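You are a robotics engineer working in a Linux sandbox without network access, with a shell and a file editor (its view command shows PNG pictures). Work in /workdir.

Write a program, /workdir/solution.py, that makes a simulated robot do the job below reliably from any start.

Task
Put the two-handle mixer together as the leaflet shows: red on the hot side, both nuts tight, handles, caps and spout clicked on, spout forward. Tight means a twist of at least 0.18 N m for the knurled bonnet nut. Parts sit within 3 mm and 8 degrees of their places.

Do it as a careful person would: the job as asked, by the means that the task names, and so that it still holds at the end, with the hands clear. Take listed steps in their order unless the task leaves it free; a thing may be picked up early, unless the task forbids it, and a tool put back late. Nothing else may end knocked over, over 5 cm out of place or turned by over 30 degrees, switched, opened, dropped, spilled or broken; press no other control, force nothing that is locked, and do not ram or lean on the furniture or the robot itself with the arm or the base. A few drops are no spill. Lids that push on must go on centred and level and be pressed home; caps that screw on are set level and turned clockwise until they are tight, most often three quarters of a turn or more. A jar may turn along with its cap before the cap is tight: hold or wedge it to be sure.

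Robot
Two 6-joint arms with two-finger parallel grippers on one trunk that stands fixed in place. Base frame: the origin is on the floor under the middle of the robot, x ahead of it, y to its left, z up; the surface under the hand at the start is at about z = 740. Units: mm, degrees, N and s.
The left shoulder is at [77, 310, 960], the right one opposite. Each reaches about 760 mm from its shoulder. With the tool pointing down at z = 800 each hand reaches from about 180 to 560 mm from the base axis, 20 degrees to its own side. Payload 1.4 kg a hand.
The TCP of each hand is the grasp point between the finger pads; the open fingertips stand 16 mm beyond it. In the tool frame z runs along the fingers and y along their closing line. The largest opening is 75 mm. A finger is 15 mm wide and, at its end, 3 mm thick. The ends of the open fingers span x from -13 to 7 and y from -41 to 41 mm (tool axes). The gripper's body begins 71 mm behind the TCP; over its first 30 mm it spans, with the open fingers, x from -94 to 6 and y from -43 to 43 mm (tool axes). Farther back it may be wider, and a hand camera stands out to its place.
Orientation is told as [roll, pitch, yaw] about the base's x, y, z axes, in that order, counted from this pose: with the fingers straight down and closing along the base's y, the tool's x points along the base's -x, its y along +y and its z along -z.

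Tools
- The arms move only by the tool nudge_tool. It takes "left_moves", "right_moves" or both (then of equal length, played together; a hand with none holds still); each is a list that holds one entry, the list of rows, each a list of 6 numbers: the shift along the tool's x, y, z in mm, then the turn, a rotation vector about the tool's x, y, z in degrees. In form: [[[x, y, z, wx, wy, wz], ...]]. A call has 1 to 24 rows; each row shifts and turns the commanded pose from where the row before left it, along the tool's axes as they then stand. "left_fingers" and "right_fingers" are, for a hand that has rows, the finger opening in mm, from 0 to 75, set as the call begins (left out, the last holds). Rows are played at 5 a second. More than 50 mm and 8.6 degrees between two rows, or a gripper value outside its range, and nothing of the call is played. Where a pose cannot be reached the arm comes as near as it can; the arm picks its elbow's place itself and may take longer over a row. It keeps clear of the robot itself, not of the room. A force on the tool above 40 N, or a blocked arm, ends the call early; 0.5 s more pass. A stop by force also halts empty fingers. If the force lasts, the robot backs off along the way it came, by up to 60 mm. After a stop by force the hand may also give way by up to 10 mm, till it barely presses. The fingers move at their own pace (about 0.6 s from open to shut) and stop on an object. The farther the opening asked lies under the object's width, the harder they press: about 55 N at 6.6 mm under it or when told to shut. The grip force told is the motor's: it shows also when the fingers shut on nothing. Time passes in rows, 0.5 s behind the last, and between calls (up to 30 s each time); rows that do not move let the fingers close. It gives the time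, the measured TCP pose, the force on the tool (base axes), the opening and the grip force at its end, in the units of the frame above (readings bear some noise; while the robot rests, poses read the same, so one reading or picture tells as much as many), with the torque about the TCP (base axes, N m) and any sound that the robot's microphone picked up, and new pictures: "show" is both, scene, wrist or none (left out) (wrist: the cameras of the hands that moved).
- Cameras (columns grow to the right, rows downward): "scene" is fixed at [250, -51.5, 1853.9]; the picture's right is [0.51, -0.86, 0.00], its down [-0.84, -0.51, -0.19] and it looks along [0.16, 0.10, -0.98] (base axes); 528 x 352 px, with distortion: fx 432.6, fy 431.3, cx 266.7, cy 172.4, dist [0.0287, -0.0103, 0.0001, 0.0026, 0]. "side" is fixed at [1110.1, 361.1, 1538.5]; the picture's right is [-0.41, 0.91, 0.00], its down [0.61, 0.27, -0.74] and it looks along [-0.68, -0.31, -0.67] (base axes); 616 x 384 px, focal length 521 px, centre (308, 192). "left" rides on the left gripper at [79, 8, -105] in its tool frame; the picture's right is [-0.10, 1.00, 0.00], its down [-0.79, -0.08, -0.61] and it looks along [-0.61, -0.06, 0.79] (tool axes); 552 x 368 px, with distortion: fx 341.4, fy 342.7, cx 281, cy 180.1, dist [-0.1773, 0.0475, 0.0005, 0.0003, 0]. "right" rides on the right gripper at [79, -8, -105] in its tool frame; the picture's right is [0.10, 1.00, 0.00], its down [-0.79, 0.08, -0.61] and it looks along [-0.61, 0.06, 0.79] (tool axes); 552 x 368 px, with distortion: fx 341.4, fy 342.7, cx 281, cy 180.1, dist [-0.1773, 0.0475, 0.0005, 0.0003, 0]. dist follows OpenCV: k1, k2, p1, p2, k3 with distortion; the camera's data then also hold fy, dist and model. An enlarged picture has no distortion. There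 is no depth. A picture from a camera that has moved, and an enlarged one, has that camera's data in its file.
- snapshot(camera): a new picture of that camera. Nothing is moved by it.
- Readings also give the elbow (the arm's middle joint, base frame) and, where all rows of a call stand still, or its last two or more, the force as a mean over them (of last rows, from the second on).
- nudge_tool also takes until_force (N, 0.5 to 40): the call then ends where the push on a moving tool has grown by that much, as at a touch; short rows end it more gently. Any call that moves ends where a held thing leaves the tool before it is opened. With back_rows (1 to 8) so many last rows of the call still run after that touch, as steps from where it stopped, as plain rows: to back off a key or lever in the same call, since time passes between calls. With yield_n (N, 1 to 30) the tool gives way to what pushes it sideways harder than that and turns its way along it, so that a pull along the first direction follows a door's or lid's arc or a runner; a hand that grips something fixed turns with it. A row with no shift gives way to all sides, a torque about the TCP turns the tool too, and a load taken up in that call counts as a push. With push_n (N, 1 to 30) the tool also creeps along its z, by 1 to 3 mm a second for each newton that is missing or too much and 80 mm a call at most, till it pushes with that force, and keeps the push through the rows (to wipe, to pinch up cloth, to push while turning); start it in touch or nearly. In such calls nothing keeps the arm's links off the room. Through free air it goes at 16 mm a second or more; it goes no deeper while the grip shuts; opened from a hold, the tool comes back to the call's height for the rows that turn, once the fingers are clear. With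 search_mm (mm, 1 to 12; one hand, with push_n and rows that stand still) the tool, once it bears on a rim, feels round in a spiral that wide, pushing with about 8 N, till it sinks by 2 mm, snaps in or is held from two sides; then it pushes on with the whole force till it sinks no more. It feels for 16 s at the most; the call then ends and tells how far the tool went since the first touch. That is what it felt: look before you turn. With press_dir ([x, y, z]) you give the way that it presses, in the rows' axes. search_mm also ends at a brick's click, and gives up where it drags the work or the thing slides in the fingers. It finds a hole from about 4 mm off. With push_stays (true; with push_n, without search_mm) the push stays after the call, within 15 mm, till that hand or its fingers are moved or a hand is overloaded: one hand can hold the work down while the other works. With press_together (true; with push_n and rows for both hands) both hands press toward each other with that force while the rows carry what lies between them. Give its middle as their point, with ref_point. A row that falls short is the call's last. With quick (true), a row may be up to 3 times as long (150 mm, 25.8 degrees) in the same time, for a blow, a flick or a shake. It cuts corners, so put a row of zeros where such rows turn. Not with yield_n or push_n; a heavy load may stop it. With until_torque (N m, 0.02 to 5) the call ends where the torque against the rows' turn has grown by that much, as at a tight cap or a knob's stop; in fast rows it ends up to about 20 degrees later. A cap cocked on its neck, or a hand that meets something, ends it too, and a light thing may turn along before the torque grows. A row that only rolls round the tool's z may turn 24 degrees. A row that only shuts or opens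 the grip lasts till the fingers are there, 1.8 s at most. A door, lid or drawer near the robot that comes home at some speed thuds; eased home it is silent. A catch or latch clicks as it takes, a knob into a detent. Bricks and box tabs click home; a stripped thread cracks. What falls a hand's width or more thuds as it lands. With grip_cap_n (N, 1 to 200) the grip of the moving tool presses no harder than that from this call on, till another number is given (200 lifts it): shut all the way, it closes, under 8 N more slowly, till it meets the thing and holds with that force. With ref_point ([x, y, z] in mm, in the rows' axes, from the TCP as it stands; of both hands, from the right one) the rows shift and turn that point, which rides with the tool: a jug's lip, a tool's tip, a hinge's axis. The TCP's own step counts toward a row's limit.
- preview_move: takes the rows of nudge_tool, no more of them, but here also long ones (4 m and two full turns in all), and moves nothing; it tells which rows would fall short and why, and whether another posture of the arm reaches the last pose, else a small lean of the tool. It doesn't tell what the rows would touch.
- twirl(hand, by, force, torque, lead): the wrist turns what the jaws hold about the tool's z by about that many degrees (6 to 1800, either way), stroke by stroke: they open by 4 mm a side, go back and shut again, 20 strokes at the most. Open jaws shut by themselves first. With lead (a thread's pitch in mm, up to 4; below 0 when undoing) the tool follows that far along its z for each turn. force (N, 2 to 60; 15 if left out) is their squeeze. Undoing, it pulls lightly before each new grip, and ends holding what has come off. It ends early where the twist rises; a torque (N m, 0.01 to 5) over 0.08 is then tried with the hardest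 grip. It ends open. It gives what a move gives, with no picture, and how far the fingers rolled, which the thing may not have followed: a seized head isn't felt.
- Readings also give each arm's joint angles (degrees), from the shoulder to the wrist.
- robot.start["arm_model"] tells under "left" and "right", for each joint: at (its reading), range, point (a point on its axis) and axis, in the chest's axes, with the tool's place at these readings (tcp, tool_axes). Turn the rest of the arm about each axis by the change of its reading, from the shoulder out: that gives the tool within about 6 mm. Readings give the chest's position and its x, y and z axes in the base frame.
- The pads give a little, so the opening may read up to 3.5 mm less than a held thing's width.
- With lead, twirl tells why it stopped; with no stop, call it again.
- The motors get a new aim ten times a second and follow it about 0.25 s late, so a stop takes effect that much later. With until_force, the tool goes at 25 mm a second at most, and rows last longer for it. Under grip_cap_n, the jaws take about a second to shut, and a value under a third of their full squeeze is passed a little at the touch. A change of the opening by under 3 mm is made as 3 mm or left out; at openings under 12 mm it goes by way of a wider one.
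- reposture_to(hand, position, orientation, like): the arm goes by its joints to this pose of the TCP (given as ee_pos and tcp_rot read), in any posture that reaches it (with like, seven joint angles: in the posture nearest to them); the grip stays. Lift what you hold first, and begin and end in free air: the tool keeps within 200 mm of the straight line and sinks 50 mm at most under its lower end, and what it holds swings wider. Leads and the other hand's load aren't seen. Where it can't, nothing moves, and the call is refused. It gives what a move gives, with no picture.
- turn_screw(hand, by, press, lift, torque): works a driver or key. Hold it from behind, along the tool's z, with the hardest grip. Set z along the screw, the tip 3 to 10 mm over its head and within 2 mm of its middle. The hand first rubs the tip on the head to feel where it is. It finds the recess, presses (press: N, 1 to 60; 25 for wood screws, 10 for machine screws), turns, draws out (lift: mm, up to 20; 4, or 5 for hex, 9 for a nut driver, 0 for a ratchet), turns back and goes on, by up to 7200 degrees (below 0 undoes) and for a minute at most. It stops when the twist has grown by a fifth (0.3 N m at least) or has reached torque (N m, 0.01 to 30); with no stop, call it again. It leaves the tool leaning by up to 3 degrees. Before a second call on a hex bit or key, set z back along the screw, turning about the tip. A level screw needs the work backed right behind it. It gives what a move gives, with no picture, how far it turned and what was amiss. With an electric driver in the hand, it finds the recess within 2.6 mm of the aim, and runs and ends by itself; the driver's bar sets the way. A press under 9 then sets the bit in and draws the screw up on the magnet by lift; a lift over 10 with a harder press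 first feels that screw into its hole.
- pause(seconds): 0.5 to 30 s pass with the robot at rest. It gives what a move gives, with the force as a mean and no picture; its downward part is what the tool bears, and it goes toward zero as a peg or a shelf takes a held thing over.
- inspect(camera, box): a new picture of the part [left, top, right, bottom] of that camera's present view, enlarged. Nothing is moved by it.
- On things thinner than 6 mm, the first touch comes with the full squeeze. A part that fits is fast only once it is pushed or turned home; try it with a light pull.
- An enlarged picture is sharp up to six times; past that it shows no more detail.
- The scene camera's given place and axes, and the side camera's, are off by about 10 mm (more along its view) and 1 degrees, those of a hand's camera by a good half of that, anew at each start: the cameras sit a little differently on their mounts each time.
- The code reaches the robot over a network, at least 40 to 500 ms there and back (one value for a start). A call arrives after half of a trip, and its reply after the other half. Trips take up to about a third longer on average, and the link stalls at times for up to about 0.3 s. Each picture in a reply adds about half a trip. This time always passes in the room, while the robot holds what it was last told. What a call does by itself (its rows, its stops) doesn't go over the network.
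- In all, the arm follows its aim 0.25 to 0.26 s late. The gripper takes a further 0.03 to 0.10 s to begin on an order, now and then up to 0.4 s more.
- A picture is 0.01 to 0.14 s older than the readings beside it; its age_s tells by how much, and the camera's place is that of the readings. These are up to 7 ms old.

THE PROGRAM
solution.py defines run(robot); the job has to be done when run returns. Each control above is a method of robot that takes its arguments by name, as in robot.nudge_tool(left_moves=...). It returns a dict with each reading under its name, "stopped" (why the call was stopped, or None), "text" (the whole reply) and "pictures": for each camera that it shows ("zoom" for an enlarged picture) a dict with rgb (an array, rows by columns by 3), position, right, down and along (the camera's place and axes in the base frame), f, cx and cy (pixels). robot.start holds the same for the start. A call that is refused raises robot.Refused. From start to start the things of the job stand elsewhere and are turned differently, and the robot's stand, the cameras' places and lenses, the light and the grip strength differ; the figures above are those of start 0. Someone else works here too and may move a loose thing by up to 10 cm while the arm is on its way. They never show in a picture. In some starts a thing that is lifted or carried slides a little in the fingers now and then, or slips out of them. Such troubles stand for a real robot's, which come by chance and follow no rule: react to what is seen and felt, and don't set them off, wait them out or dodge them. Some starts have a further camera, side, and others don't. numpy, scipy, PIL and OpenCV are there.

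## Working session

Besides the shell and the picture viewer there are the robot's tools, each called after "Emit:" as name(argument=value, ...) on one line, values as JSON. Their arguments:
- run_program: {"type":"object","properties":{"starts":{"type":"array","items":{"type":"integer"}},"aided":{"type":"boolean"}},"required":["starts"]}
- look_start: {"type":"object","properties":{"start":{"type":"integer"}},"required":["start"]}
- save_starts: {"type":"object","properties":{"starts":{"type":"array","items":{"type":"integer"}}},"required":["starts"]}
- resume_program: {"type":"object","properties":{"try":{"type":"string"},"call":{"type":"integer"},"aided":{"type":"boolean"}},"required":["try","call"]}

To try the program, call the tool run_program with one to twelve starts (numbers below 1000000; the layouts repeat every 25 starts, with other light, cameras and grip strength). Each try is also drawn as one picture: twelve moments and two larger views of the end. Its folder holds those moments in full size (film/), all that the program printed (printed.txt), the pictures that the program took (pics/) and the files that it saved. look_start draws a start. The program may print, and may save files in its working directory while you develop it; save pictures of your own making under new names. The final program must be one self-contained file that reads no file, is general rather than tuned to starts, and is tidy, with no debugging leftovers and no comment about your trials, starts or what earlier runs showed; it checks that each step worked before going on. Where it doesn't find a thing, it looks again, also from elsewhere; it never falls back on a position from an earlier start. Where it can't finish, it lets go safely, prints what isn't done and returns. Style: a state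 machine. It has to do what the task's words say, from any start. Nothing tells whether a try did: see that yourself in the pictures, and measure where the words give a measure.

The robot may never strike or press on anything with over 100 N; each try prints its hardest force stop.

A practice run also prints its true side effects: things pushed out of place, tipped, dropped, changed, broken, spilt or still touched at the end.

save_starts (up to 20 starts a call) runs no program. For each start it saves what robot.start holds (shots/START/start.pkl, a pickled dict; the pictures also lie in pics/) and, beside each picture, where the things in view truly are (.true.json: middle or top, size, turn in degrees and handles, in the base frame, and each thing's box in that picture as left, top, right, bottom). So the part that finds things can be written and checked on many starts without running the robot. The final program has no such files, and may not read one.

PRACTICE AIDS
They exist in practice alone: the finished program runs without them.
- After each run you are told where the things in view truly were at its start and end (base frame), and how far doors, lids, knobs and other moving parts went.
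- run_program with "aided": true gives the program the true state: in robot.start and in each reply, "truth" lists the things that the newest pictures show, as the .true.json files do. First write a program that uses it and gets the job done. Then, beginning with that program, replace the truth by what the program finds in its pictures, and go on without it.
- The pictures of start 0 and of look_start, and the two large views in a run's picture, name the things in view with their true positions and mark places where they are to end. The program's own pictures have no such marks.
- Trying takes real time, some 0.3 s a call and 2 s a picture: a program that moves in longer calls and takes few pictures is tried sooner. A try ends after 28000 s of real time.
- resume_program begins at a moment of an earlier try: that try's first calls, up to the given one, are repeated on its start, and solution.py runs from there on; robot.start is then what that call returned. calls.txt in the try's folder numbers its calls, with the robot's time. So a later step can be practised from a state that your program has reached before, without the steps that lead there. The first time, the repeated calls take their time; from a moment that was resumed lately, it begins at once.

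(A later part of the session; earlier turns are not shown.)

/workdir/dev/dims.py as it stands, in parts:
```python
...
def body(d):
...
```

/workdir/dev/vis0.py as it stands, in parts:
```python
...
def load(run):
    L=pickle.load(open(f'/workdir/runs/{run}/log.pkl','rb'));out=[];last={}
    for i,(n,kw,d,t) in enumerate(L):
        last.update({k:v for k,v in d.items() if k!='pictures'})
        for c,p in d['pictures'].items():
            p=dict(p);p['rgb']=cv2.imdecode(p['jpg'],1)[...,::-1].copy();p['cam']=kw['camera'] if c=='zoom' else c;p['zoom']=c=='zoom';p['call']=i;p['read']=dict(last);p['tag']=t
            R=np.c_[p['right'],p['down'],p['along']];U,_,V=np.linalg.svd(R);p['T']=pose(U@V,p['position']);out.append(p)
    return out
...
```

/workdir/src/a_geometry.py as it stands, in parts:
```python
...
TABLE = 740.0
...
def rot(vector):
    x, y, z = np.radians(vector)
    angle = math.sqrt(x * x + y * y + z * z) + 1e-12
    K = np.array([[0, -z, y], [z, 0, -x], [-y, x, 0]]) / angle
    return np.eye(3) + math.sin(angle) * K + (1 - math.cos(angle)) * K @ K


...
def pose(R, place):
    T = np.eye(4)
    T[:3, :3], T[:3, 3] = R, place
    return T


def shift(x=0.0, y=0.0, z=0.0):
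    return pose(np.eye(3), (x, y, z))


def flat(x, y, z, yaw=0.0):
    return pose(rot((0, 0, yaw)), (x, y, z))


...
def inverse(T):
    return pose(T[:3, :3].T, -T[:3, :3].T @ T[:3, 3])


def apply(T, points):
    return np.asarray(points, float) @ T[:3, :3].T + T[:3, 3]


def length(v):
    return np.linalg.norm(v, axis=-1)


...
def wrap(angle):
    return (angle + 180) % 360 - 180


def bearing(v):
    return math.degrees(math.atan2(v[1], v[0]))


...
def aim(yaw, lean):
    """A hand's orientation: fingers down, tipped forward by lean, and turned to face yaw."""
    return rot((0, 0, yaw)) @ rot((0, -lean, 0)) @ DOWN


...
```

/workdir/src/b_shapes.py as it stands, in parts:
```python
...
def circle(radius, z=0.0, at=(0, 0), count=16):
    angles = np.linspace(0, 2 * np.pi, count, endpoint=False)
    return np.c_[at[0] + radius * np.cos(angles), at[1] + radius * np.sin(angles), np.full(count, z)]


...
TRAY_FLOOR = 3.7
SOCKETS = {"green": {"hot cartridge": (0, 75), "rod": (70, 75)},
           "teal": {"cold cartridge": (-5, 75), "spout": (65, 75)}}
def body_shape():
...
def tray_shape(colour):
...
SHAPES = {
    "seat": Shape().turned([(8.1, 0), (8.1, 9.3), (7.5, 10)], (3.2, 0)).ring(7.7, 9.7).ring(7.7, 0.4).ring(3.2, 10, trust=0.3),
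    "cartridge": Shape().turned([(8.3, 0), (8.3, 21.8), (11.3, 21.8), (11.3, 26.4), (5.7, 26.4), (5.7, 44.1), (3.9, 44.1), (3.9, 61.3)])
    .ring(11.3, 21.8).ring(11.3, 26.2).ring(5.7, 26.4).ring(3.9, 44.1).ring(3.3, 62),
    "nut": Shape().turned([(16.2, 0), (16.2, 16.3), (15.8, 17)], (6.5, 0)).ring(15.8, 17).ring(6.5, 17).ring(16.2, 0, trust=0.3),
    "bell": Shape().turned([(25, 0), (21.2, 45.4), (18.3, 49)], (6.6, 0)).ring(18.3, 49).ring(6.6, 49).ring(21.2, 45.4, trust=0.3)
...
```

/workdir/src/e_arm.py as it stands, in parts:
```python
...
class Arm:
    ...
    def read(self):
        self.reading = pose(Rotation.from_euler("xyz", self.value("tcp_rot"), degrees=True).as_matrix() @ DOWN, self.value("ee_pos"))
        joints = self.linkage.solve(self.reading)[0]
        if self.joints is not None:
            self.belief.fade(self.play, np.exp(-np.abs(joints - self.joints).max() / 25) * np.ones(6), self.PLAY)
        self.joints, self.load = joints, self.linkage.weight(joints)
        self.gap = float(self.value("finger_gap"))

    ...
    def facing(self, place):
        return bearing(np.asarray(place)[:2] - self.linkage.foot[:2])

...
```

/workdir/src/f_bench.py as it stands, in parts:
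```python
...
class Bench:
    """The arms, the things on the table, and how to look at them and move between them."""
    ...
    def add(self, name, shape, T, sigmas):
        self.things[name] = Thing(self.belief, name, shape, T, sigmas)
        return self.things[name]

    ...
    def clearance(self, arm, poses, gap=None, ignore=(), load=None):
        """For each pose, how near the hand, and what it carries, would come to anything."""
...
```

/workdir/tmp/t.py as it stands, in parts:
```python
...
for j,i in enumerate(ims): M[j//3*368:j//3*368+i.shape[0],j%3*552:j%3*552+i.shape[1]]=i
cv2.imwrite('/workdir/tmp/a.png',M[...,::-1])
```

```bash
cd /workdir; cat dev/b.sh dev/tail.py dev/x1.py; cat tmp/tab.py; cat shots/0/pics/*scene*.true.json | head -c 5000
```

```text
#!/bin/bash
# dev/b.sh [experiment.py] [run call]   -> development build
cd /workdir; cat src/*.py dev/tail.py > solution.py
[ -n "$1" ] && [ "$1" != "-" ] && cat "$1" >> solution.py
if [ -n "$2" ]; then python3 - "$2" "$3" >> solution.py <<'P'
import sys,base64,zlib
print('CALL0=%s\nCKPT=%r'%(sys.argv[2],base64.b64encode(zlib.compress(open(f'/workdir/runs/{sys.argv[1]}/ck{sys.argv[2]}.pkl','rb').read())).decode()))
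P
fi
python3 -c "import ast;ast.parse(open('/workdir/solution.py').read())"

# ================================================================ development only
import pickle,time,sys,os,base64,zlib
np.set_printoptions(precision=2,suppress=True,linewidth=200)
class Log:
    def __init__(s,robot):
        s.r=robot;s.log=[];s.start=robot.start;s.Refused=robot.Refused;s.n=globals().get('CALL0',0);s.t0=time.time()
    def __getattr__(s,name):
        f=getattr(s.r,name)
        def g(**kw):
            r=f(**kw);s.n+=1
            if 'truth' in r: s.truth=r['truth']
            odd=[l for l in r['text'].split('\n') if l and not l.startswith(('clock','left_','right_','chest','left joints','right joints')) ] if name not in('inspect','snapshot') else []
            odd=[l for l in odd if 'picture' not in l.lower() and 'truth' not in l]
            if odd: print('   [%d] %s:'%(s.n,name),' | '.join(odd)[:330])
            s.log.append((s.n,name,kw,{k:v for k,v in r.items() if k not in('pictures','text')}))
            return r
        return g
LOG=None;SEEN=[];VERBOSE=True
def say(*a): print('%d'%LOG.n,*a,flush=True)
_locate=locate
def locate(picture,shape,expected,spread,blockers=(),**k):
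    t=time.time();fit=_locate(picture,shape,expected,spread,blockers,**k);globals()['LAST']=(fit,blockers,expected,time.time()-t);return fit
def overlay(picture,shape,T,blockers,name):
    im=cv2.resize(picture.raw,None,fx=1.5,fy=1.5,interpolation=cv2.INTER_CUBIC)
    for u in Outline(picture,shape,T,blockers).pixels: cv2.circle(im,tuple(int(v) for v in ((u+.5)*1.5-.5)*16),14,(255,0,255),-1,cv2.LINE_AA,4)
    if picture.camera.parent: im=im[::-1,::-1]
    cv2.imwrite('v%04d_%s.jpg'%(LOG.n,name.replace(' ','_')),im[...,::-1])
_pinit=Picture.__init__
def pinit(s,data,camera): _pinit(s,data,camera);s.raw=np.ascontiguousarray(data['rgb']);s.data={k:v for k,v in data.items() if k!='rgb'}
Picture.__init__=pinit
_see=Bench.see
def see(s,picture,thing,*a,**k):
    before=thing.local;ok=_see(s,picture,thing,*a,**k);fit,bl,exp,dt=LAST
    if VERBOSE: say('  see',thing.name,'zoom' if picture.focal[0]>500 else '','ok' if ok else 'NO','%.2f'%fit.score,'off',untwist(inverse(exp)@fit.T).round(1),'moved',untwist(inverse(before)@thing.local).round(1),'sur %.0f'%SUR,'%.1fs'%dt)
    overlay(picture,thing.shape,fit.T,bl,thing.name)
    SEEN.append(dict(n=LOG.n,name=thing.name,ok=ok,fit=fit.T,score=fit.score,T=inverse(picture.camera.T)@thing.T,cam=picture.camera.T,data=picture.data,png=cv2.imencode('.png',picture.raw)[1],exp=exp,
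        gap=picture.camera.parent.gap if picture.camera.parent else None,mount=picture.camera.local,parent=getattr(thing.parent,'name',None),others={n:t.T for n,t in s.things.items()}))
    return ok
Bench.see=see;SUR=0
_sur=Belief.surprise
def sur(s,*a): globals()['SUR']=_sur(s,*a);return SUR
Belief.surprise=sur
def state(arm,T=None,tag=''):
    W=arm.T;r=arm.link.readings
    say(tag,arm.name[0],'t',r['clock'],W[:3,3].round(1),'' if T is None else 'e %s %s'%((W[:3,3]-T[:3,3]).round(1),rotvec(W[:3,:3]@T[:3,:3].T).round(1)),'F',arm.value('contact_force'),'M',arm.value('wrist_torque'),'dq',(arm.linkage.solve(arm.command)[0]-arm.joints).round(1),'gap',arm.gap,arm.value('gripper_force'))
def truth(*names):
    for t in getattr(LOG,'truth',[]):
        if any(n in t['name'] for n in names): say('   truth',t['name'],t['centre'],t['yaw'],t['tilt'],t['foot_top_z'])
class _P(pickle.Pickler):
    def persistent_id(s,o):
        if o is LOG: return 'robot'
        if isinstance(o,Shape):
            for k,v in SHAPES.items():
                if v is o: return 'shape:'+k
        if isinstance(o,type) and o.__name__ in globals() and globals()[o.__name__] is o and o.__module__==Link.__module__: return 'class:'+o.__name__
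        if isinstance(o,np.ndarray) and o.dtype==np.uint8 and o.ndim==3: return 'img:%d:%d'%o.shape[:2]
class _U(pickle.Unpickler):
    def persistent_load(s,p):
        k=p.split(':');return LOG if p=='robot' else SHAPES[k[1]] if k[0]=='shape' else globals()[k[1]] if k[0]=='class' else np.zeros((int(k[1]),int(k[2]),3),np.uint8)
def checkpoint(job,tag=''):
    with open('ck%d.pkl'%LOG.n,'wb') as f: _P(f).dump(job)
    say('checkpoint',tag)
def restore():
    import io
    job=_U(io.BytesIO(zlib.decompress(base64.b64decode(CKPT)))).load()
    job.things['body'].shape=body_shape()
    for c in ('green','teal'):
        if c in job.things: job.things[c].shape=tray_shape(c)
    return job
def aided_survey(b):
    rng=np.random.default_rng(0)
    for t in b.link.robot.start['truth']:
        n=t['name'];x,y,_=t['centre'];z=t['foot_top_z'][0];side='hot' if y>0 else 'cold';e=rng.normal(size=2)*3
        if n=='faucet body': b.add('body',body_shape(),flat(x+e[0],y+e[1],TABLE,t['yaw']),[6,6,0,0,0,2]);continue
        kind=next((k for k in SHAPES if k in n),None)
        if not kind: continue
        if kind=='spout': x,y=apply(flat(x,y,0,t['yaw']),(0,36,0))[:2]
        z=TABLE+(TRAY_FLOOR if z>742 else 0)
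        b.add(kind if kind in('spout','rod') else side+' '+kind,SHAPES[kind],flat(x+e[0],y+e[1],z,t['yaw']),[6,6,.3,1,1,3])
        if kind=='cartridge':
            c='green' if y>0 else 'teal';at=SOCKETS[c][side+' cartridge'];b.add(c,tray_shape(c),flat(x+e[0],y+e[1],TABLE,t['yaw'])@shift(-at[0],-at[1]),[6,6,0,0,0,2])
_run=globals().get('run')
def run(robot):
    globals()['LOG']=Log(robot)
    try: (globals().get('main') or _run)(LOG)
    finally:
        pickle.dump(LOG.log,open('log.pkl','wb'));pickle.dump(SEEN,open('seen.pkl','wb'));print('calls',LOG.n,'real %.0f s'%(time.time()-LOG.t0))
def calibrate(b,arm,views):
    b.take_turn(arm);body=b.things['body']
    for v in views:
        pic=b.view(arm,apply(body.T,(0,0,50)),[(v[0],l,v[2]) for l in range(v[1],50,8)],75)
        if pic is None: say('no view',v);continue
        b.see(pic,body)
def report(b):
    for a in b.arms.values():
        m=b.belief.mean;s=np.sqrt(np.diag(b.belief.cov))
        say(a.name,'dq',m[a.offsets],'+-',s[a.offsets],'sag',m[a.sag][1:5],'stand',m[a.stand],'mount',m[a.camera.slots])
    say('body',untwist(b.things['body'].T))
def main(R):
    b=Bench(R);aided_survey(b)
    for a in b.arms.values():
        say(b.see_fingers(a,Picture(R.start['pictures'][a.name],a.camera)),LAST[0].score)
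    for a in b.arms.values():
        calibrate(b,a,[(0,10,300),(-40,10,260),(-25,30,230),(35,30,260),(40,5,250),(0,0,240)])
    report(b);checkpoint(b)
import json,glob,collections
D=collections.defaultdict(list)
for i in range(25):
    seen={}
    for f in glob.glob(f'shots/{i}/pics/*.true.json'):
        for t in json.load(open(f))['things']:
            seen[(t['name'],tuple(t['centre']))]=t
    for (n,c),t in sorted(seen.items()):
        side='' if n not in('rubber seat','cover bell','knurled bonnet nut') else ('L' if c[1]>-50 else 'R')
        D[n+side].append((i,c,t['yaw'],t['tilt'],t['size']))
for n,v in D.items():
    print(n,v[0][4],len(v)); print('   ',' '.join(f"{i}:({c[0]:.0f},{c[1]:.0f},{c[2]:.0f};{y:.0f}{'' if not t else ',t%d'%t})" for i,c,y,t,s in v))
{"time_s": 0.0, "things": [{"name": "faucet body", "centre": [537.0, -52.0, 783.0], "size": [250.0, 110.0, 86.0], "yaw": -128.0, "tilt": 0, "foot_top_z": [740.0, 826.0], "box": [295, 110, 371, 214]}, {"name": "rubber seat", "centre": [442.0, 146.0, 749.0], "size": [16.0, 16.0, 10.0], "yaw": -10.0, "tilt": 0, "foot_top_z": [744.0, 754.0], "box": [245, 150, 251, 158]}, {"name": "hot cartridge", "centre": [600.0, 230.0, 775.0], "size": [23.0, 23.0, 62.0], "yaw": -90.0, "tilt": 0, "foot_top_z": [744.0, 806.0], "box": [248, 80, 257, 93]}, {"name": "cover bell", "centre": [525.0, 290.0, 768.0], "size": [50.0, 50.0, 49.0], "yaw": -90.0, "tilt": 0, "foot_top_z": [744.0, 793.0], "box": [209, 89, 229, 111]}, {"name": "rubber seat", "centre": [445.0, -380.0, 749.0], "size": [16.0, 16.0, 10.0], "yaw": -90.0, "tilt": 0, "foot_top_z": [744.0, 754.0], "box": [422, 257, 430, 263]}, {"name": "cold cartridge", "centre": [600.0, -315.0, 775.0], "size": [23.0, 23.0, 62.0], "yaw": -90.0, "tilt": 0, "foot_top_z": [744.0, 806.0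], "box": [429, 188, 442, 197]}, {"name": "cover bell", "centre": [525.0, -260.0, 768.0], "size": [50.0, 50.0, 49.0], "yaw": -90.0, "tilt": 0, "foot_top_z": [744.0, 793.0], "box": [389, 197, 412, 218]}, {"name": "drain lift rod", "centre": [600.0, 160.0, 794.0], "size": [14.0, 14.0, 100.0], "yaw": -90.0, "tilt": 0, "foot_top_z": [744.0, 844.0], "box": [272, 87, 277, 102]}, {"name": "knurled bonnet nut", "centre": [441.0, 205.0, 752.0], "size": [33.0, 33.0, 17.0], "yaw": 18.0, "tilt": 0, "foot_top_z": [744.0, 761.0], "box": [222, 136, 235, 149]}, {"name": "red banded handle", "centre": [529.0, 220.0, 759.0], "size": [44.0, 44.0, 31.0], "yaw": 28.0, "tilt": 0, "foot_top_z": [744.0, 775.0], "box": [233, 103, 249, 121]}, {"name": "hot index cap", "centre": [459.0, 366.0, 748.0], "size": [22.0, 22.0, 16.0], "yaw": 37.0, "tilt": 0, "foot_top_z": [740.0, 756.0], "box": [178, 103, 187, 112]}, {"name": "knurled bonnet nut", "centre": [383.0, -313.0, 748.0], "size": [33.0, 33.0, 17.0], "yaw": 151.0, "tilt": 0, "foot_top_z": [740.0, 757.0], "box": [383, 260, 398, 274]}, {"name": "blue banded handle", "centre": [525.0, -340.0, 759.0], "size": [44.0, 44.0, 31.0], "yaw": -90.0, "tilt": 0, "foot_top_z": [744.0, 775.0], "box": [419, 214, 440, 233]}, {"name": "cold index cap", "centre": [465.0, -280.0, 752.0], "size": [22.0, 22.0, 16.0], "yaw": 140.0, "tilt": 0, "foot_top_z": [744.0, 760.0], "box": [391, 227, 400, 236]}, {"name": "faucet spout", "centre": [564.0, -385.0, 801.0], "size": [30.0, 99.0, 116.0], "yaw": -90.0, "tilt": 2, "foot_top_z": [741.0, 861.0], "box": [448, 201, 474, 237]}, {"name": "faucet fittings tray", "centre": [525.0, -320.0, 754.0], "size": [220.0, 240.0, 28.0], "yaw": -90.0, "tilt": 0, "foot_top_z": [740.0, 768.0], "box": [360, 160, 480, 283]}]}
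```

View /workdir/start0/pics/000_scene.png

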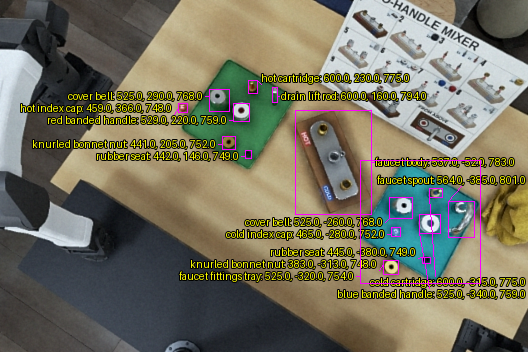

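```bash
cd /workdir; cat runs/014_start0/printed.txt; ls runs/014_start0 runs/014_start0/pics; python3 tmp/tab.py; cat tmp/mm.py tmp/mz.py
```

```text
0 True 0.6974979895094484
0 True 0.7317633836928304
1   see body  ok 0.55 off [13.7 -1.3 -4.1  0.4 -0.7 -3. ] moved [ 0.6 -1.5  0.   0.   0.  -0.8] sur 2 0.4s
2   see body  ok 0.58 off [-4.3  0.1 -0.3  0.6  0.5  0.5] moved [ 0.  -0.9  0.   0.   0.   1.7] sur 5 0.3s
3   see body  ok 0.58 off [ 3.  -0.5  0.9  0.3 -0.2 -0.2] moved [ 0.3 -0.7  0.   0.   0.  -0.6] sur 8 0.3s
4   see body  ok 0.50 off [ 1.1  0.4  1.3  0.3 -0.2 -0.1] moved [-0.  -0.6  0.   0.   0.  -0.5] sur 2 0.3s
5   see body  ok 0.51 off [-1.9  0.6  0.7 -0.1 -0.1  0.1] moved [-0.1  0.4  0.   0.   0.   0.3] sur 7 0.2s
6   see body  ok 0.58 off [-1.1 -0.1  0.3  0.1 -0.   0.1] moved [-0.1 -0.1  0.   0.   0.   0. ] sur 2 0.3s
8   see body  ok 0.48 off [ 5.1 -5.2 -7.  -2.8  0.1 -5.3] moved [ 0.9  0.7  0.   0.   0.  -0.2] sur 4 0.4s
9   see body  ok 0.50 off [-2.  -1.2 -0.3  0.   0.5 -0.1] moved [0.1 0.2 0.  0.  0.  0.2] sur 2 0.3s
10   see body  ok 0.48 off [ 0.6  0.7  0.4 -0.   0.2 -0.3] moved [0.  0.1 0.  0.  0.  0. ] sur 2 0.2s
11   see body  ok 0.49 off [ 1.4  0.7 -1.7 -0.  -0.3 -0.1] moved [-0.1  0.2  0.   0.   0.   0.1] sur 2 0.3s
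12   see body  ok 0.50 off [ 0.3 -1.5  0.  -0.4 -0.   0.4] moved [-0.1  0.   0.   0.   0.  -0. ] sur 3 0.2s
13   see body  ok 0.51 off [-0.6 -1.1  0.4 -0.1  0.  -0. ] moved [-0.  0.  0.  0.  0.  0.] sur 2 0.3s
13 left dq [-0.2  -0.32 -0.62  2.28  1.4   2.3 ] +- [0.56 0.61 0.67 0.49 0.19 0.44] sag [-0.02 -0.03  0.01 -0.11] stand [ 5.48 -4.31 -1.59] mount [-2.38 -3.41  0.4  -0.07  0.24 -0.04]
13 right dq [ 0.27 -0.5  -0.43  0.16  1.52 -5.64] +- [0.56 0.59 0.6  0.36 0.18 0.37] sag [-0.   -0.02  0.03 -0.12] stand [-0.7   4.29 -0.33] mount [-7.03 -0.31  3.04  0.58 -0.17  0.58]
13 body [ 534.69  -52.39  740.     -0.     -0.   -127.84]
13 checkpoint 
calls 13 real 34 s
runs/014_start0:
calls.txt
ck13.pkl
film
film.png
log.pkl
pics
printed.txt
seen.pkl
solution.py
v0001_body.jpg
v0002_body.jpg
v0003_body.jpg
v0004_body.jpg
v0005_body.jpg
v0006_body.jpg
v0008_body.jpg
v0009_body.jpg
v0010_body.jpg
v0011_body.jpg
v0012_body.jpg
v0013_body.jpg

runs/014_start0/pics:
000_left.json
000_left.png
000_right.json
000_right.png
000_scene.json
000_scene.png
000_side.json
000_side.png
001_left.json
001_left.png
002_left.json
002_left.png
004_left.json
004_left.png
005_left.json
005_left.png
006_left.json
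006_left.png
008_left.json
008_left.png
011_right.json
011_right.png
012_right.json
012_right.png
014_right.json
014_right.png
015_right.json
015_right.png
017_right.json
017_right.png
018_right.json
018_right.png
blue banded handle [44.0, 44.0, 31.0] 25
    0:(525,-340,759;-90) 1:(525,-290,759;-90) 2:(525,-290,759;-90) 3:(525,-290,759;-90) 4:(525,-390,759;-90) 5:(525,-290,759;-90) 6:(525,-290,759;-90) 7:(525,-390,759;-90) 8:(525,-290,759;-90) 9:(525,-373,759;-91) 10:(523,-288,759;-87) 11:(525,-277,759;-86) 12:(529,-282,759;-92) 13:(525,-340,759;-90) 14:(525,-290,759;-90) 15:(525,-290,759;-90) 16:(561,-384,759;-94) 17:(525,-240,759;-90) 18:(525,-290,759;-90) 19:(526,-388,759;-91) 20:(525,-390,759;-90) 21:(525,-390,759;-90) 22:(525,-290,759;-90) 23:(525,-390,759;-90) 24:(525,-290,759;-90)
cold cartridge [23.0, 23.0, 62.0] 25
    0:(600,-315,775;-90) 1:(600,-265,775;-90) 2:(600,-265,775;-90) 3:(600,-265,775;-90) 4:(600,-365,775;-90) 5:(600,-265,775;-90) 6:(600,-265,775;-90) 7:(600,-365,775;-90) 8:(600,-265,775;-90) 9:(600,-349,775;-91) 10:(597,-260,775;-87) 11:(598,-247,775;-86) 12:(605,-260,775;-92) 13:(600,-315,775;-90) 14:(600,-265,775;-90) 15:(600,-265,775;-90) 16:(637,-365,775;-94) 17:(600,-215,775;-90) 18:(600,-265,775;-90) 19:(602,-363,775;-91) 20:(600,-365,775;-90) 21:(600,-365,775;-90) 22:(600,-265,775;-90) 23:(600,-365,775;-90) 24:(600,-265,775;-90)
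cold index cap [22.0, 22.0, 16.0] 25
    0:(465,-280,752;140) 1:(404,-132,748;-98) 2:(473,-150,749;100,t14) 3:(457,-241,752;37) 4:(380,-325,748;-26) 5:(384,-129,748;22) 6:(395,-226,750;98,t15) 7:(385,-348,748;-13) 8:(464,-235,752;40) 9:(450,-273,752;-117) 10:(423,-191,752;7) 11:(417,-194,752;-87) 12:(396,-170,748;-179) 13:(382,-216,748;-17) 14:(384,-196,748;-84) 15:(296,-166,748;82) 16:(499,-267,752;49) 17:(424,-125,752;-31) 18:(425,-276,752;86) 19:(383,-366,748;106) 20:(466,-240,748;147) 21:(381,-341,748;-92) 22:(395,-278,750;101,t15) 23:(395,-259,750;-112,t15) 24:(381,-280,748;41)
cover bellR [50.0, 50.0, 49.0] 25
    0:(525,-260,768;-90) 1:(525,-210,768;-90) 2:(525,-210,768;-90) 3:(525,-210,768;-90) 4:(525,-310,768;-90) 5:(525,-210,768;-90) 6:(525,-210,768;-90) 7:(525,-310,768;-90) 8:(525,-210,768;-90) 9:(526,-293,768;-91) 10:(519,-208,768;-87) 11:(519,-198,768;-86) 12:(532,-202,768;-92) 13:(525,-260,768;-90) 14:(525,-210,768;-90) 15:(525,-210,768;-90) 16:(566,-305,768;-94) 17:(525,-160,768;-90) 18:(525,-210,768;-90) 19:(527,-308,768;-91) 20:(525,-310,768;-90) 21:(525,-310,768;-90) 22:(525,-210,768;-90) 23:(525,-310,768;-90) 24:(525,-210,768;-90)
cover bellL [50.0, 50.0, 49.0] 25
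    0:(525,290,768;-90) 1:(525,340,768;-90) 2:(525,340,768;-90) 3:(525,340,768;-90) 4:(525,240,768;-90) 5:(525,340,768;-90) 6:(525,340,768;-90) 7:(525,240,768;-90) 8:(546,349,768;-93) 9:(538,247,768;-88) 10:(532,339,768;-91) 11:(525,340,768;-90) 12:(525,340,768;-90) 13:(525,290,768;-90) 14:(525,340,768;-90) 15:(525,340,768;-90) 16:(575,240,768;-90) 17:(533,399,768;-93) 18:(539,346,768;-90) 19:(525,240,768;-90) 20:(525,240,768;-90) 21:(525,240,768;-90) 22:(538,339,768;-102) 23:(525,240,768;-90) 24:(525,340,768;-90)
drain lift rod [14.0, 14.0, 100.0] 25
    0:(600,160,794;-90) 1:(600,210,794;-90) 2:(600,210,794;-90) 3:(600,210,794;-90) 4:(600,110,794;-90) 5:(600,210,794;-90) 6:(600,210,794;-90) 7:(600,110,794;-90) 8:(613,215,794;-93) 9:(616,119,794;-88) 10:(605,208,794;-91) 11:(600,210,794;-90) 12:(600,210,794;-90) 13:(600,160,794;-90) 14:(600,210,794;-90) 15:(600,210,794;-90) 16:(650,110,794;-90) 17:(600,265,794;-93) 18:(613,216,794;-90) 19:(600,110,794;-90) 20:(600,110,794;-90) 21:(600,110,794;-90) 22:(584,196,794;-102) 23:(600,110,794;-90) 24:(600,210,794;-90)
faucet body [250.0, 110.0, 86.0] 25
    0:(537,-52,783;-128) 1:(540,-10,783;-99) 2:(515,19,783;-96) 3:(544,4,783;-119) 4:(508,-144,783;15) 5:(521,-7,783;-95) 6:(553,19,783;78) 7:(519,-95,783;18) 8:(532,11,783;-82) 9:(538,-135,783;-10) 10:(527,17,783;-102) 11:(533,14,783;-77) 12:(508,3,783;-87) 13:(495,-61,783;-92) 14:(541,12,783;75) 15:(561,20,783;-90) 16:(553,-110,783;-147) 17:(500,67,783;-85) 18:(517,10,783;-95) 19:(529,-125,783;-151) 20:(521,-73,783;47) 21:(523,-106,783;41) 22:(554,-4,783;58) 23:(513,-91,783;-96) 24:(518,21,783;-94)
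faucet fittings tray [220.0, 240.0, 28.0] 16
    0:(525,-320,754;-90) 1:(525,-270,754;-90) 3:(525,-270,754;-90) 4:(525,-370,754;-90) 7:(525,-370,754;-90) 8:(525,-270,754;-90) 9:(525,-353,754;-91) 11:(523,-258,754;-86) 14:(525,-270,754;-90) 15:(525,-270,754;-90) 16:(562,-365,754;-94) 18:(525,-270,754;-90) 19:(527,-368,754;-91) 20:(525,-370,754;-90) 21:(525,-370,754;-90) 23:(525,-370,754;-90)
faucet spout [30.0, 99.0, 116.0] 25
    0:(564,-385,801;-90,t2) 1:(564,-335,801;-90,t2) 2:(564,-335,801;-90,t2) 3:(564,-335,801;-90,t2) 4:(564,-435,801;-90,t2) 5:(564,-335,801;-90,t2) 6:(564,-335,801;-90,t2) 7:(564,-435,801;-90,t2) 8:(564,-335,801;-90,t2) 9:(563,-418,801;-91,t2) 10:(564,-331,801;-87,t2) 11:(566,-320,801;-86,t2) 12:(566,-329,801;-92,t2) 13:(564,-385,801;-90,t2) 14:(564,-335,801;-90,t2) 15:(564,-335,801;-90,t2) 16:(596,-432,801;-94,t2) 17:(564,-285,801;-90,t2) 18:(564,-335,801;-90,t2) 19:(565,-433,801;-91,t2) 20:(564,-435,801;-90,t2) 21:(564,-435,801;-90,t2) 22:(564,-335,801;-90,t2) 23:(564,-435,801;-90,t2) 24:(564,-335,801;-90,t2)
hot cartridge [23.0, 23.0, 62.0] 25
    0:(600,230,775;-90) 1:(600,280,775;-90) 2:(600,280,775;-90) 3:(600,280,775;-90) 4:(600,180,775;-90) 5:(600,280,775;-90) 6:(600,280,775;-90) 7:(600,180,775;-90) 8:(618,285,775;-93) 9:(614,189,775;-88) 10:(606,278,775;-91) 11:(600,280,775;-90) 12:(600,280,775;-90) 13:(600,230,775;-90) 14:(600,280,775;-90) 15:(600,280,775;-90) 16:(650,180,775;-90) 17:(604,335,775;-93) 18:(613,286,775;-90) 19:(600,180,775;-90) 20:(600,180,775;-90) 21:(600,180,775;-90) 22:(599,265,775;-102) 23:(600,180,775;-90) 24:(600,280,775;-90)
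hot index cap [22.0, 22.0, 16.0] 25
    0:(459,366,748;37) 1:(418,357,752;-177) 2:(405,411,748;-12) 3:(290,350,748;129) 4:(336,259,748;42) 5:(343,310,748;-31) 6:(344,414,748;106) 7:(330,312,748;46) 8:(453,378,752;22) 9:(330,215,748;-95) 10:(374,426,748;28) 11:(395,327,750;-162,t14) 12:(326,297,748;36) 13:(247,269,748;120) 14:(364,393,748;122) 15:(304,412,748;-157) 16:(417,304,748;18) 17:(261,343,748;106) 18:(288,326,748;-94) 19:(362,327,748;-22) 20:(370,236,748;-109) 21:(425,321,748;-113) 22:(396,361,748;141) 23:(398,300,748;-3) 24:(304,295,748;63)
knurled bonnet nutR [33.0, 33.0, 17.0] 25
    0:(383,-313,748;151) 1:(450,-270,752;-90) 2:(382,-175,748;-101) 3:(389,-168,748;163) 4:(444,-336,752;-78) 5:(427,-252,752;-9) 6:(448,-281,752;8) 7:(450,-370,752;-90) 8:(383,-297,748;-100) 9:(465,-330,752;-1) 10:(466,-248,752;4) 11:(448,-263,752;-86) 12:(432,-257,752;108) 13:(434,-268,752;83) 14:(450,-270,752;-90) 15:(424,-257,752;-13) 16:(487,-359,752;-94) 17:(380,-183,748;176) 18:(342,-133,748;101) 19:(430,-288,752;164) 20:(383,-335,748;7) 21:(440,-347,752;157) 22:(462,-240,752;31) 23:(440,-383,752;46) 24:(403,-139,748;28)
knurled bonnet nutL [33.0, 33.0, 17.0] 25
    0:(441,205,752;18) 1:(450,280,752;-90) 2:(381,190,748;0) 3:(375,220,748;0) 4:(289,105,748;-28) 5:(450,280,752;-90) 6:(381,236,748;20) 7:(382,61,748;120) 8:(453,277,752;80) 9:(377,40,748;4) 10:(378,283,748;-65) 11:(376,249,748;3) 12:(429,268,752;-148) 13:(450,230,752;-90) 14:(381,188,748;-176) 15:(444,261,752;-10) 16:(427,76,748;133) 17:(444,315,752;3) 18:(441,274,752;127) 19:(377,92,748;-147) 20:(293,200,748;154) 21:(379,67,748;-113) 22:(441,303,752;-135) 23:(389,36,748;36) 24:(425,288,752;-30)
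red banded handle [44.0, 44.0, 31.0] 25
    0:(529,220,759;28) 1:(530,185,759;-111) 2:(496,196,759;-94) 3:(477,245,759;153) 4:(498,118,759;121) 5:(508,186,759;44) 6:(495,233,759;-60) 7:(531,92,759;-70) 8:(546,200,759;-170) 9:(495,46,755;178) 10:(530,259,759;-91) 11:(549,214,759;101) 12:(501,224,759;103) 13:(462,161,759;-120) 14:(508,219,759;-136) 15:(512,222,759;114) 16:(510,48,755;-7) 17:(526,254,759;-77) 18:(556,199,759;116) 19:(525,160,759;-90) 20:(512,154,759;81) 21:(498,131,759;38) 22:(462,234,759;163) 23:(525,160,759;-90) 24:(506,227,759;172)
rubber seatL [16.0, 16.0, 10.0] 25
    0:(442,146,749;-10) 1:(396,196,745;156) 2:(395,251,745;8) 3:(378,278,745;-34) 4:(505,190,749;108) 5:(442,161,745;7) 6:(377,142,745;-177) 7:(425,136,749;63) 8:(375,165,745;30) 9:(439,48,745;68) 10:(385,189,745;-92) 11:(437,278,749;72) 12:(423,202,749;59) 13:(411,88,745;178) 14:(429,140,745;68) 15:(378,168,745;-157) 16:(474,152,749;-43) 17:(382,187,745;121) 18:(394,147,745;-125) 19:(434,142,749;104) 20:(376,102,745;-23) 21:(395,205,745;-110) 22:(387,299,745;-69) 23:(375,200,745;-147) 24:(416,182,749;2)
rubber seatR [16.0, 16.0, 10.0] 25
    0:(445,-380,749;-90) 1:(445,-330,749;-90) 2:(445,-330,749;-90) 3:(445,-330,749;-90) 4:(445,-430,749;-90) 5:(445,-330,749;-90) 6:(445,-330,749;-90) 7:(445,-430,749;-90) 8:(445,-330,749;-90) 9:(444,-411,749;-91) 10:(445,-332,749;-87) 11:(448,-323,749;-86) 12:(448,-320,749;-92) 13:(445,-380,749;-90) 14:(445,-330,749;-90) 15:(445,-330,749;-90) 16:(478,-419,749;-94) 17:(445,-280,749;-90) 18:(445,-330,749;-90) 19:(446,-427,749;-91) 20:(445,-430,749;-90) 21:(445,-430,749;-90) 22:(445,-330,749;-90) 23:(445,-430,749;-90) 24:(445,-330,749;-90)
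faucet tray [220.0, 240.0, 29.0] 9
    2:(525,280,754;-90) 5:(525,280,754;-90) 6:(525,280,754;-90) 10:(531,279,754;-91) 12:(525,280,754;-90) 13:(525,230,754;-90) 17:(529,339,754;-93) 22:(525,280,754;-102) 24:(525,280,754;-90)
import sys
from PIL import Image, ImageDraw
out=sys.argv[1]; cols=int(sys.argv[2]); sc=float(sys.argv[3]); fs=sys.argv[4:]
ims=[]
for f in fs:
    im=Image.open(f).convert('RGB')
    if sc!=1: im=im.resize((int(im.size[0]*sc),int(im.size[1]*sc)),Image.LANCZOS)
    ImageDraw.Draw(im).text((3,3),'/'.join(f.split('/')[-3::2]),fill=(255,0,255)); ims.append(im)
W=max(i.size[0] for i in ims);H=max(i.size[1] for i in ims)
M=Image.new('RGB',(W*cols,H*((len(ims)+cols-1)//cols)))
for j,im in enumerate(ims): M.paste(im,((j%cols)*W,(j//cols)*H))
M.save(out)
import sys
from PIL import Image, ImageDraw
out=sys.argv[1]; cols=int(sys.argv[2]); sc=float(sys.argv[3]); fs=sys.argv[4:]
ims=[]
for f in fs:
    im=Image.open(f).convert('RGB').rotate(180)
    if sc!=1: im=im.resize((int(im.size[0]*sc),int(im.size[1]*sc)),Image.LANCZOS)
    ImageDraw.Draw(im).text((3,3),'/'.join(f.split('/')[-3::2]),fill=(255,0,255)); ims.append(im)
W=max(i.size[0] for i in ims);H=max(i.size[1] for i in ims)
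M=Image.new('RGB',(W*cols,H*((len(ims)+cols-1)//cols)))
for j,im in enumerate(ims): M.paste(im,((j%cols)*W,(j//cols)*H))
M.save(out)
```

View /workdir/start0/pics/000_side.png

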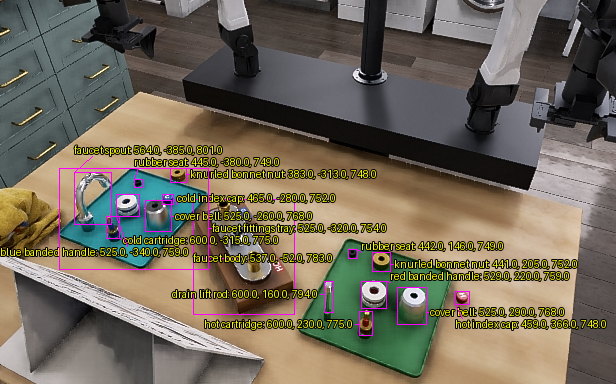

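```bash
cd /workdir; cat > src/g_body.py <<'E'


# ---------------------------------------------------------------- drawing the body near

WORKPLACE = np.array([300.0, 0.0])
FACING = -90.0


def grasp_pose(T, height, yaw, lean):
    """The hand's pose that puts its fingertips on a thing's axis at some height."""
    R = aim(yaw, lean)
    return pose(R, apply(T, (0, 0, height)) - 16 * R[:, 2])


class Hauler:
    """Slides the heavy body over the table, round the loose parts, and turns it to face the robot."""

    def __init__(self, bench):
        self.bench, self.body = bench, bench.things["body"]

    @property
    def place(self):
        T = self.body.T
        return np.array([T[0, 3], T[1, 3], bearing(T[:3, 0])])

    def crowding(self, places, yaw):
        """For each place, the cost of the body standing there."""
        points = np.concatenate([apply(thing.T, thing.shape.edges[::3, :3]) for thing in self.bench.things.values()
                                 if thing is not self.body])
        points = points[points[:, 2] < TABLE + 40, :2]
        local = np.abs((points - places[:, None]) @ rot((0, 0, yaw))[:2, :2]) - (125, 56)
        gap = (length(local.clip(0)) + local.max(2).clip(None, 0)).min(1)
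        return (30 - gap).clip(0) ** 2 / 20

    def plan(self):
        """The way to a place near the robot where there is room to turn, and the angle to turn by."""
        x, y, yaw = self.place
        xs, ys = np.arange(max(x, 340), 244, -10), y + np.arange(-250, 251, 10)
        cost, came = np.abs(ys - y) * 5, []
        turns = [wrap(FACING - yaw)] + ([wrap(FACING - yaw) - 360 * np.sign(wrap(FACING - yaw))] if abs(wrap(FACING - yaw)) > 150 else [])
        best = (np.inf,)
        for row, at in enumerate(xs):
            places = np.c_[np.full(len(ys), at), ys]
            steps = cost + 0.01 * (ys[:, None] - ys) ** 2 + 1e6 * (np.abs(ys[:, None] - ys) > 21)
            came.append(steps.argmin(1))
            cost = steps.min(1) + self.crowding(places, yaw)
            for turn in turns if at < 341 else []:
                sweep = np.max([self.crowding(places, yaw + u * turn) for u in np.linspace(0, 1, 10)], 0)
                total = cost + 3 * sweep + 3 * self.crowding(places, FACING) + 0.02 * length(places - WORKPLACE) ** 2
                if total.min() < best[0]:
                    best = total.min(), row, total.argmin(), turn
        _, last, column, turn = best
        way = []
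        for row in range(last, -1, -1):
            way.insert(0, (xs[row], ys[column], yaw))
            column = came[row][column]
        return np.array(way), turn

    def choose_hold(self, way, holds, height, gap):
        """The best of some (yaw, lean) for either hand to take the body along a way, or None."""
        best, T = (-np.inf, None), self.body.T
        for arm in self.bench.arms.values():
            for yaw, lean in holds:
                hold = grasp_pose(T, height, yaw, lean)
                along = [flat(x, y, TABLE, turned) @ inverse(T) @ hold for x, y, turned in (way[len(way) // 2], way[-1])]
                room = min(arm.room(pose) for pose in [hold, hold @ shift(z=-40)] + along)
                if room > 8:
                    clear = self.bench.clearance(arm, [hold, hold @ shift(z=-15)], gap).min()
                    worth = 4 * min(clear, 5) + 0.3 * min(room, 30) - 0.2 * lean - 0.05 * abs(wrap(yaw - arm.facing(T[:3, 3])))
                    if worth > best[0]:
                        best = worth, (arm, yaw, lean, clear, room)
        return best[1]
E
cat > dev/off.py <<'E'
import pickle,json,glob,sys,time
exec(''.join(open(f).read() for f in sorted(glob.glob('/workdir/src/*.py'))))
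np.set_printoptions(precision=1,suppress=True,linewidth=200)
class Fake:
    def __init__(s,i):
        s.start=pickle.load(open(f'/workdir/shots/{i}/start.pkl','rb'));seen={}
        for f in glob.glob(f'/workdir/shots/{i}/pics/*.true.json'):
            for t in json.load(open(f))['things']: seen[(t['name'],tuple(t['centre']))]=t
        s.start['truth']=list(seen.values())
def true_survey(b):
    for t in b.link.robot.start['truth']:
        n=t['name'];x,y,_=t['centre'];z=t['foot_top_z'][0];side='hot' if y>0 else 'cold'
        if n=='faucet body': b.add('body',body_shape(),flat(x,y,TABLE,t['yaw']),[6,6,0,0,0,2]);continue
        kind=next((k for k in SHAPES if k in n),None)
        if not kind: continue
        if kind=='spout': x,y=apply(flat(x,y,0,t['yaw']),(0,36,0))[:2]
        z=TABLE+(TRAY_FLOOR if z>742 else 0)
        b.add(kind if kind in('spout','rod') else side+' '+kind,SHAPES[kind],flat(x,y,z,t['yaw']),[6,6,.3,1,1,3])
        if kind=='cartridge':
            c='green' if y>0 else 'teal';at=SOCKETS[c][side+' cartridge'];b.add(c,tray_shape(c),flat(x,y,TABLE,t['yaw'])@shift(-at[0],-at[1]),[6,6,0,0,0,2])
E
cat > tmp/p1.py <<'E'
exec(open('/workdir/dev/off.py').read())
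ims=[]
for i in range(25):
    b=Bench(Fake(i));true_survey(b);h=Hauler(b);t=time.time();way,turn=h.plan()
    c=h.choose_hold(way,[(y,l) for y in range(-120,121,10) for l in range(0,46,8)],58,50)
    print(i,h.place,way[-1],'turn %.0f'%turn,'crowd %.1f'%h.crowding(way[:,:2],way[0,2]).max(),c and (c[0].name,c[1],c[2],round(c[3],1),round(c[4])),'%.1fs'%(time.time()-t))
    im=np.full((330,440,3),255,np.uint8);px=lambda p:(int(220-p[1]*.45),int(360-p[0]*.45))
    for th in b.things.values():
        for p in apply(th.T,th.shape.edges[:,:3]): cv2.circle(im,px(p),0,(0,0,0))
    for w in list(way[::4])+[way[-1]+(0,0,turn*u) for u in np.linspace(0,1,5)]:
        cv2.polylines(im,[np.array([px(p) for p in apply(flat(w[0],w[1],0,w[2]),[(125,55,0),(-125,55,0),(-125,-55,0),(125,-55,0)])])],True,(0,0,255))
    cv2.putText(im,str(i),(5,20),0,.6,(255,0,0));ims.append(im)
cv2.imwrite('tmp/a.png',np.vstack([np.hstack(ims[k:k+5]) for k in range(0,25,5)]))
E
rm -f tmp/a.png; python3 tmp/p1.py
```

```text
0 [ 537.  -52. -128.] [ 297.   -2. -128.] turn 38 crowd 0.0 ('right', 10, 24, np.float64(5.0), 46) 1.1s
1 [540. -10. -99.] [300.   0. -99.] turn 9 crowd 11.1 ('right', 30, 24, np.float64(6.1), 31) 1.1s
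2 [515.  19. -96.] [305.  -1. -96.] turn 6 crowd 3.8 ('left', -30, 24, np.float64(6.1), 49) 1.2s
3 [ 544.    4. -119.] [ 304.    4. -119.] turn 29 crowd 5.2 ('left', -30, 32, np.float64(5.3), 48) 1.1s
4 [ 508. -144.   15.] [308. -64.  15.] turn -105 crowd 0.0 ('right', 70, 16, np.float64(6.8), 34) 1.2s
5 [521.  -7. -95.] [291.  13. -95.] turn 5 crowd 24.5 ('right', 30, 24, np.float64(6.1), 45) 1.0s
6 [553.  19.  78.] [293. -11.  78.] turn -168 crowd 16.8 ('left', -30, 32, np.float64(5.3), 50) 1.5s
7 [519. -95.  18.] [279. -75.  18.] turn -108 crowd 0.2 ('right', 70, 16, np.float64(6.8), 30) 1.2s
8 [532.  11. -82.] [302.   1. -82.] turn -8 crowd 0.0 ('left', -30, 24, np.float64(6.1), 38) 1.1s
9 [ 538. -135.  -10.] [278. -45. -10.] turn -80 crowd 0.1 ('right', 40, 16, np.float64(6.1), 35) 1.0s
10 [ 527.   17. -102.] [ 297.    7. -102.] turn 12 crowd 0.0 ('left', -30, 24, np.float64(6.1), 46) 1.0s
11 [533.  14. -77.] [303.   4. -77.] turn -13 crowd 3.5 ('left', -30, 24, np.float64(6.1), 39) 1.0s
12 [508.   3. -87.] [298.   3. -87.] turn -3 crowd 0.0 ('left', -30, 24, np.float64(6.1), 48) 1.2s
13 [495. -61. -92.] [295. -11. -92.] turn 2 crowd 11.7 ('right', 30, 16, np.float64(6.8), 39) 1.3s
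14 [541.  12.  75.] [301.   2.  75.] turn -165 crowd 26.8 ('left', -30, 24, np.float64(6.1), 31) 1.9s
15 [561.  20. -90.] [301.   0. -90.] turn -0 crowd 0.0 ('left', -30, 32, np.float64(5.3), 48) 1.1s
16 [ 553. -110. -147.] [ 273.  -20. -147.] turn 57 crowd 0.5 ('right', -10, 24, np.float64(5.4), 44) 1.0s
17 [500.  67. -85.] [300.   7. -85.] turn -5 crowd 9.9 ('left', -30, 16, np.float64(6.8), 39) 1.3s
18 [517.  10. -95.] [287.  40. -95.] turn 5 crowd 43.6 ('left', -30, 24, np.float64(6.1), 47) 1.1s
19 [ 529. -125. -151.] [ 259.  -45. -151.] turn 61 crowd 0.0 ('right', -20, 16, np.float64(5.7), 32) 1.1s
20 [521. -73.  47.] [271. -23.  47.] turn -137 crowd 9.2 ('right', 0, 16, np.float64(5.8), 32) 1.0s
21 [ 523. -106.   41.] [253. -46.  41.] turn -131 crowd 0.2 ('right', -10, 16, np.float64(6.8), 34) 1.0s
22 [554.  -4.  58.] [304.   6.  58.] turn -148 crowd 4.3 ('left', -30, 32, np.float64(5.3), 47) 0.9s
23 [513. -91. -96.] [253. -21. -96.] turn 6 crowd 36.1 ('right', 20, 16, np.float64(6.8), 38) 1.0s
24 [518.  21. -94.] [298.   1. -94.] turn 4 crowd 8.7 ('left', -30, 24, np.float64(6.1), 49) 1.0s
```

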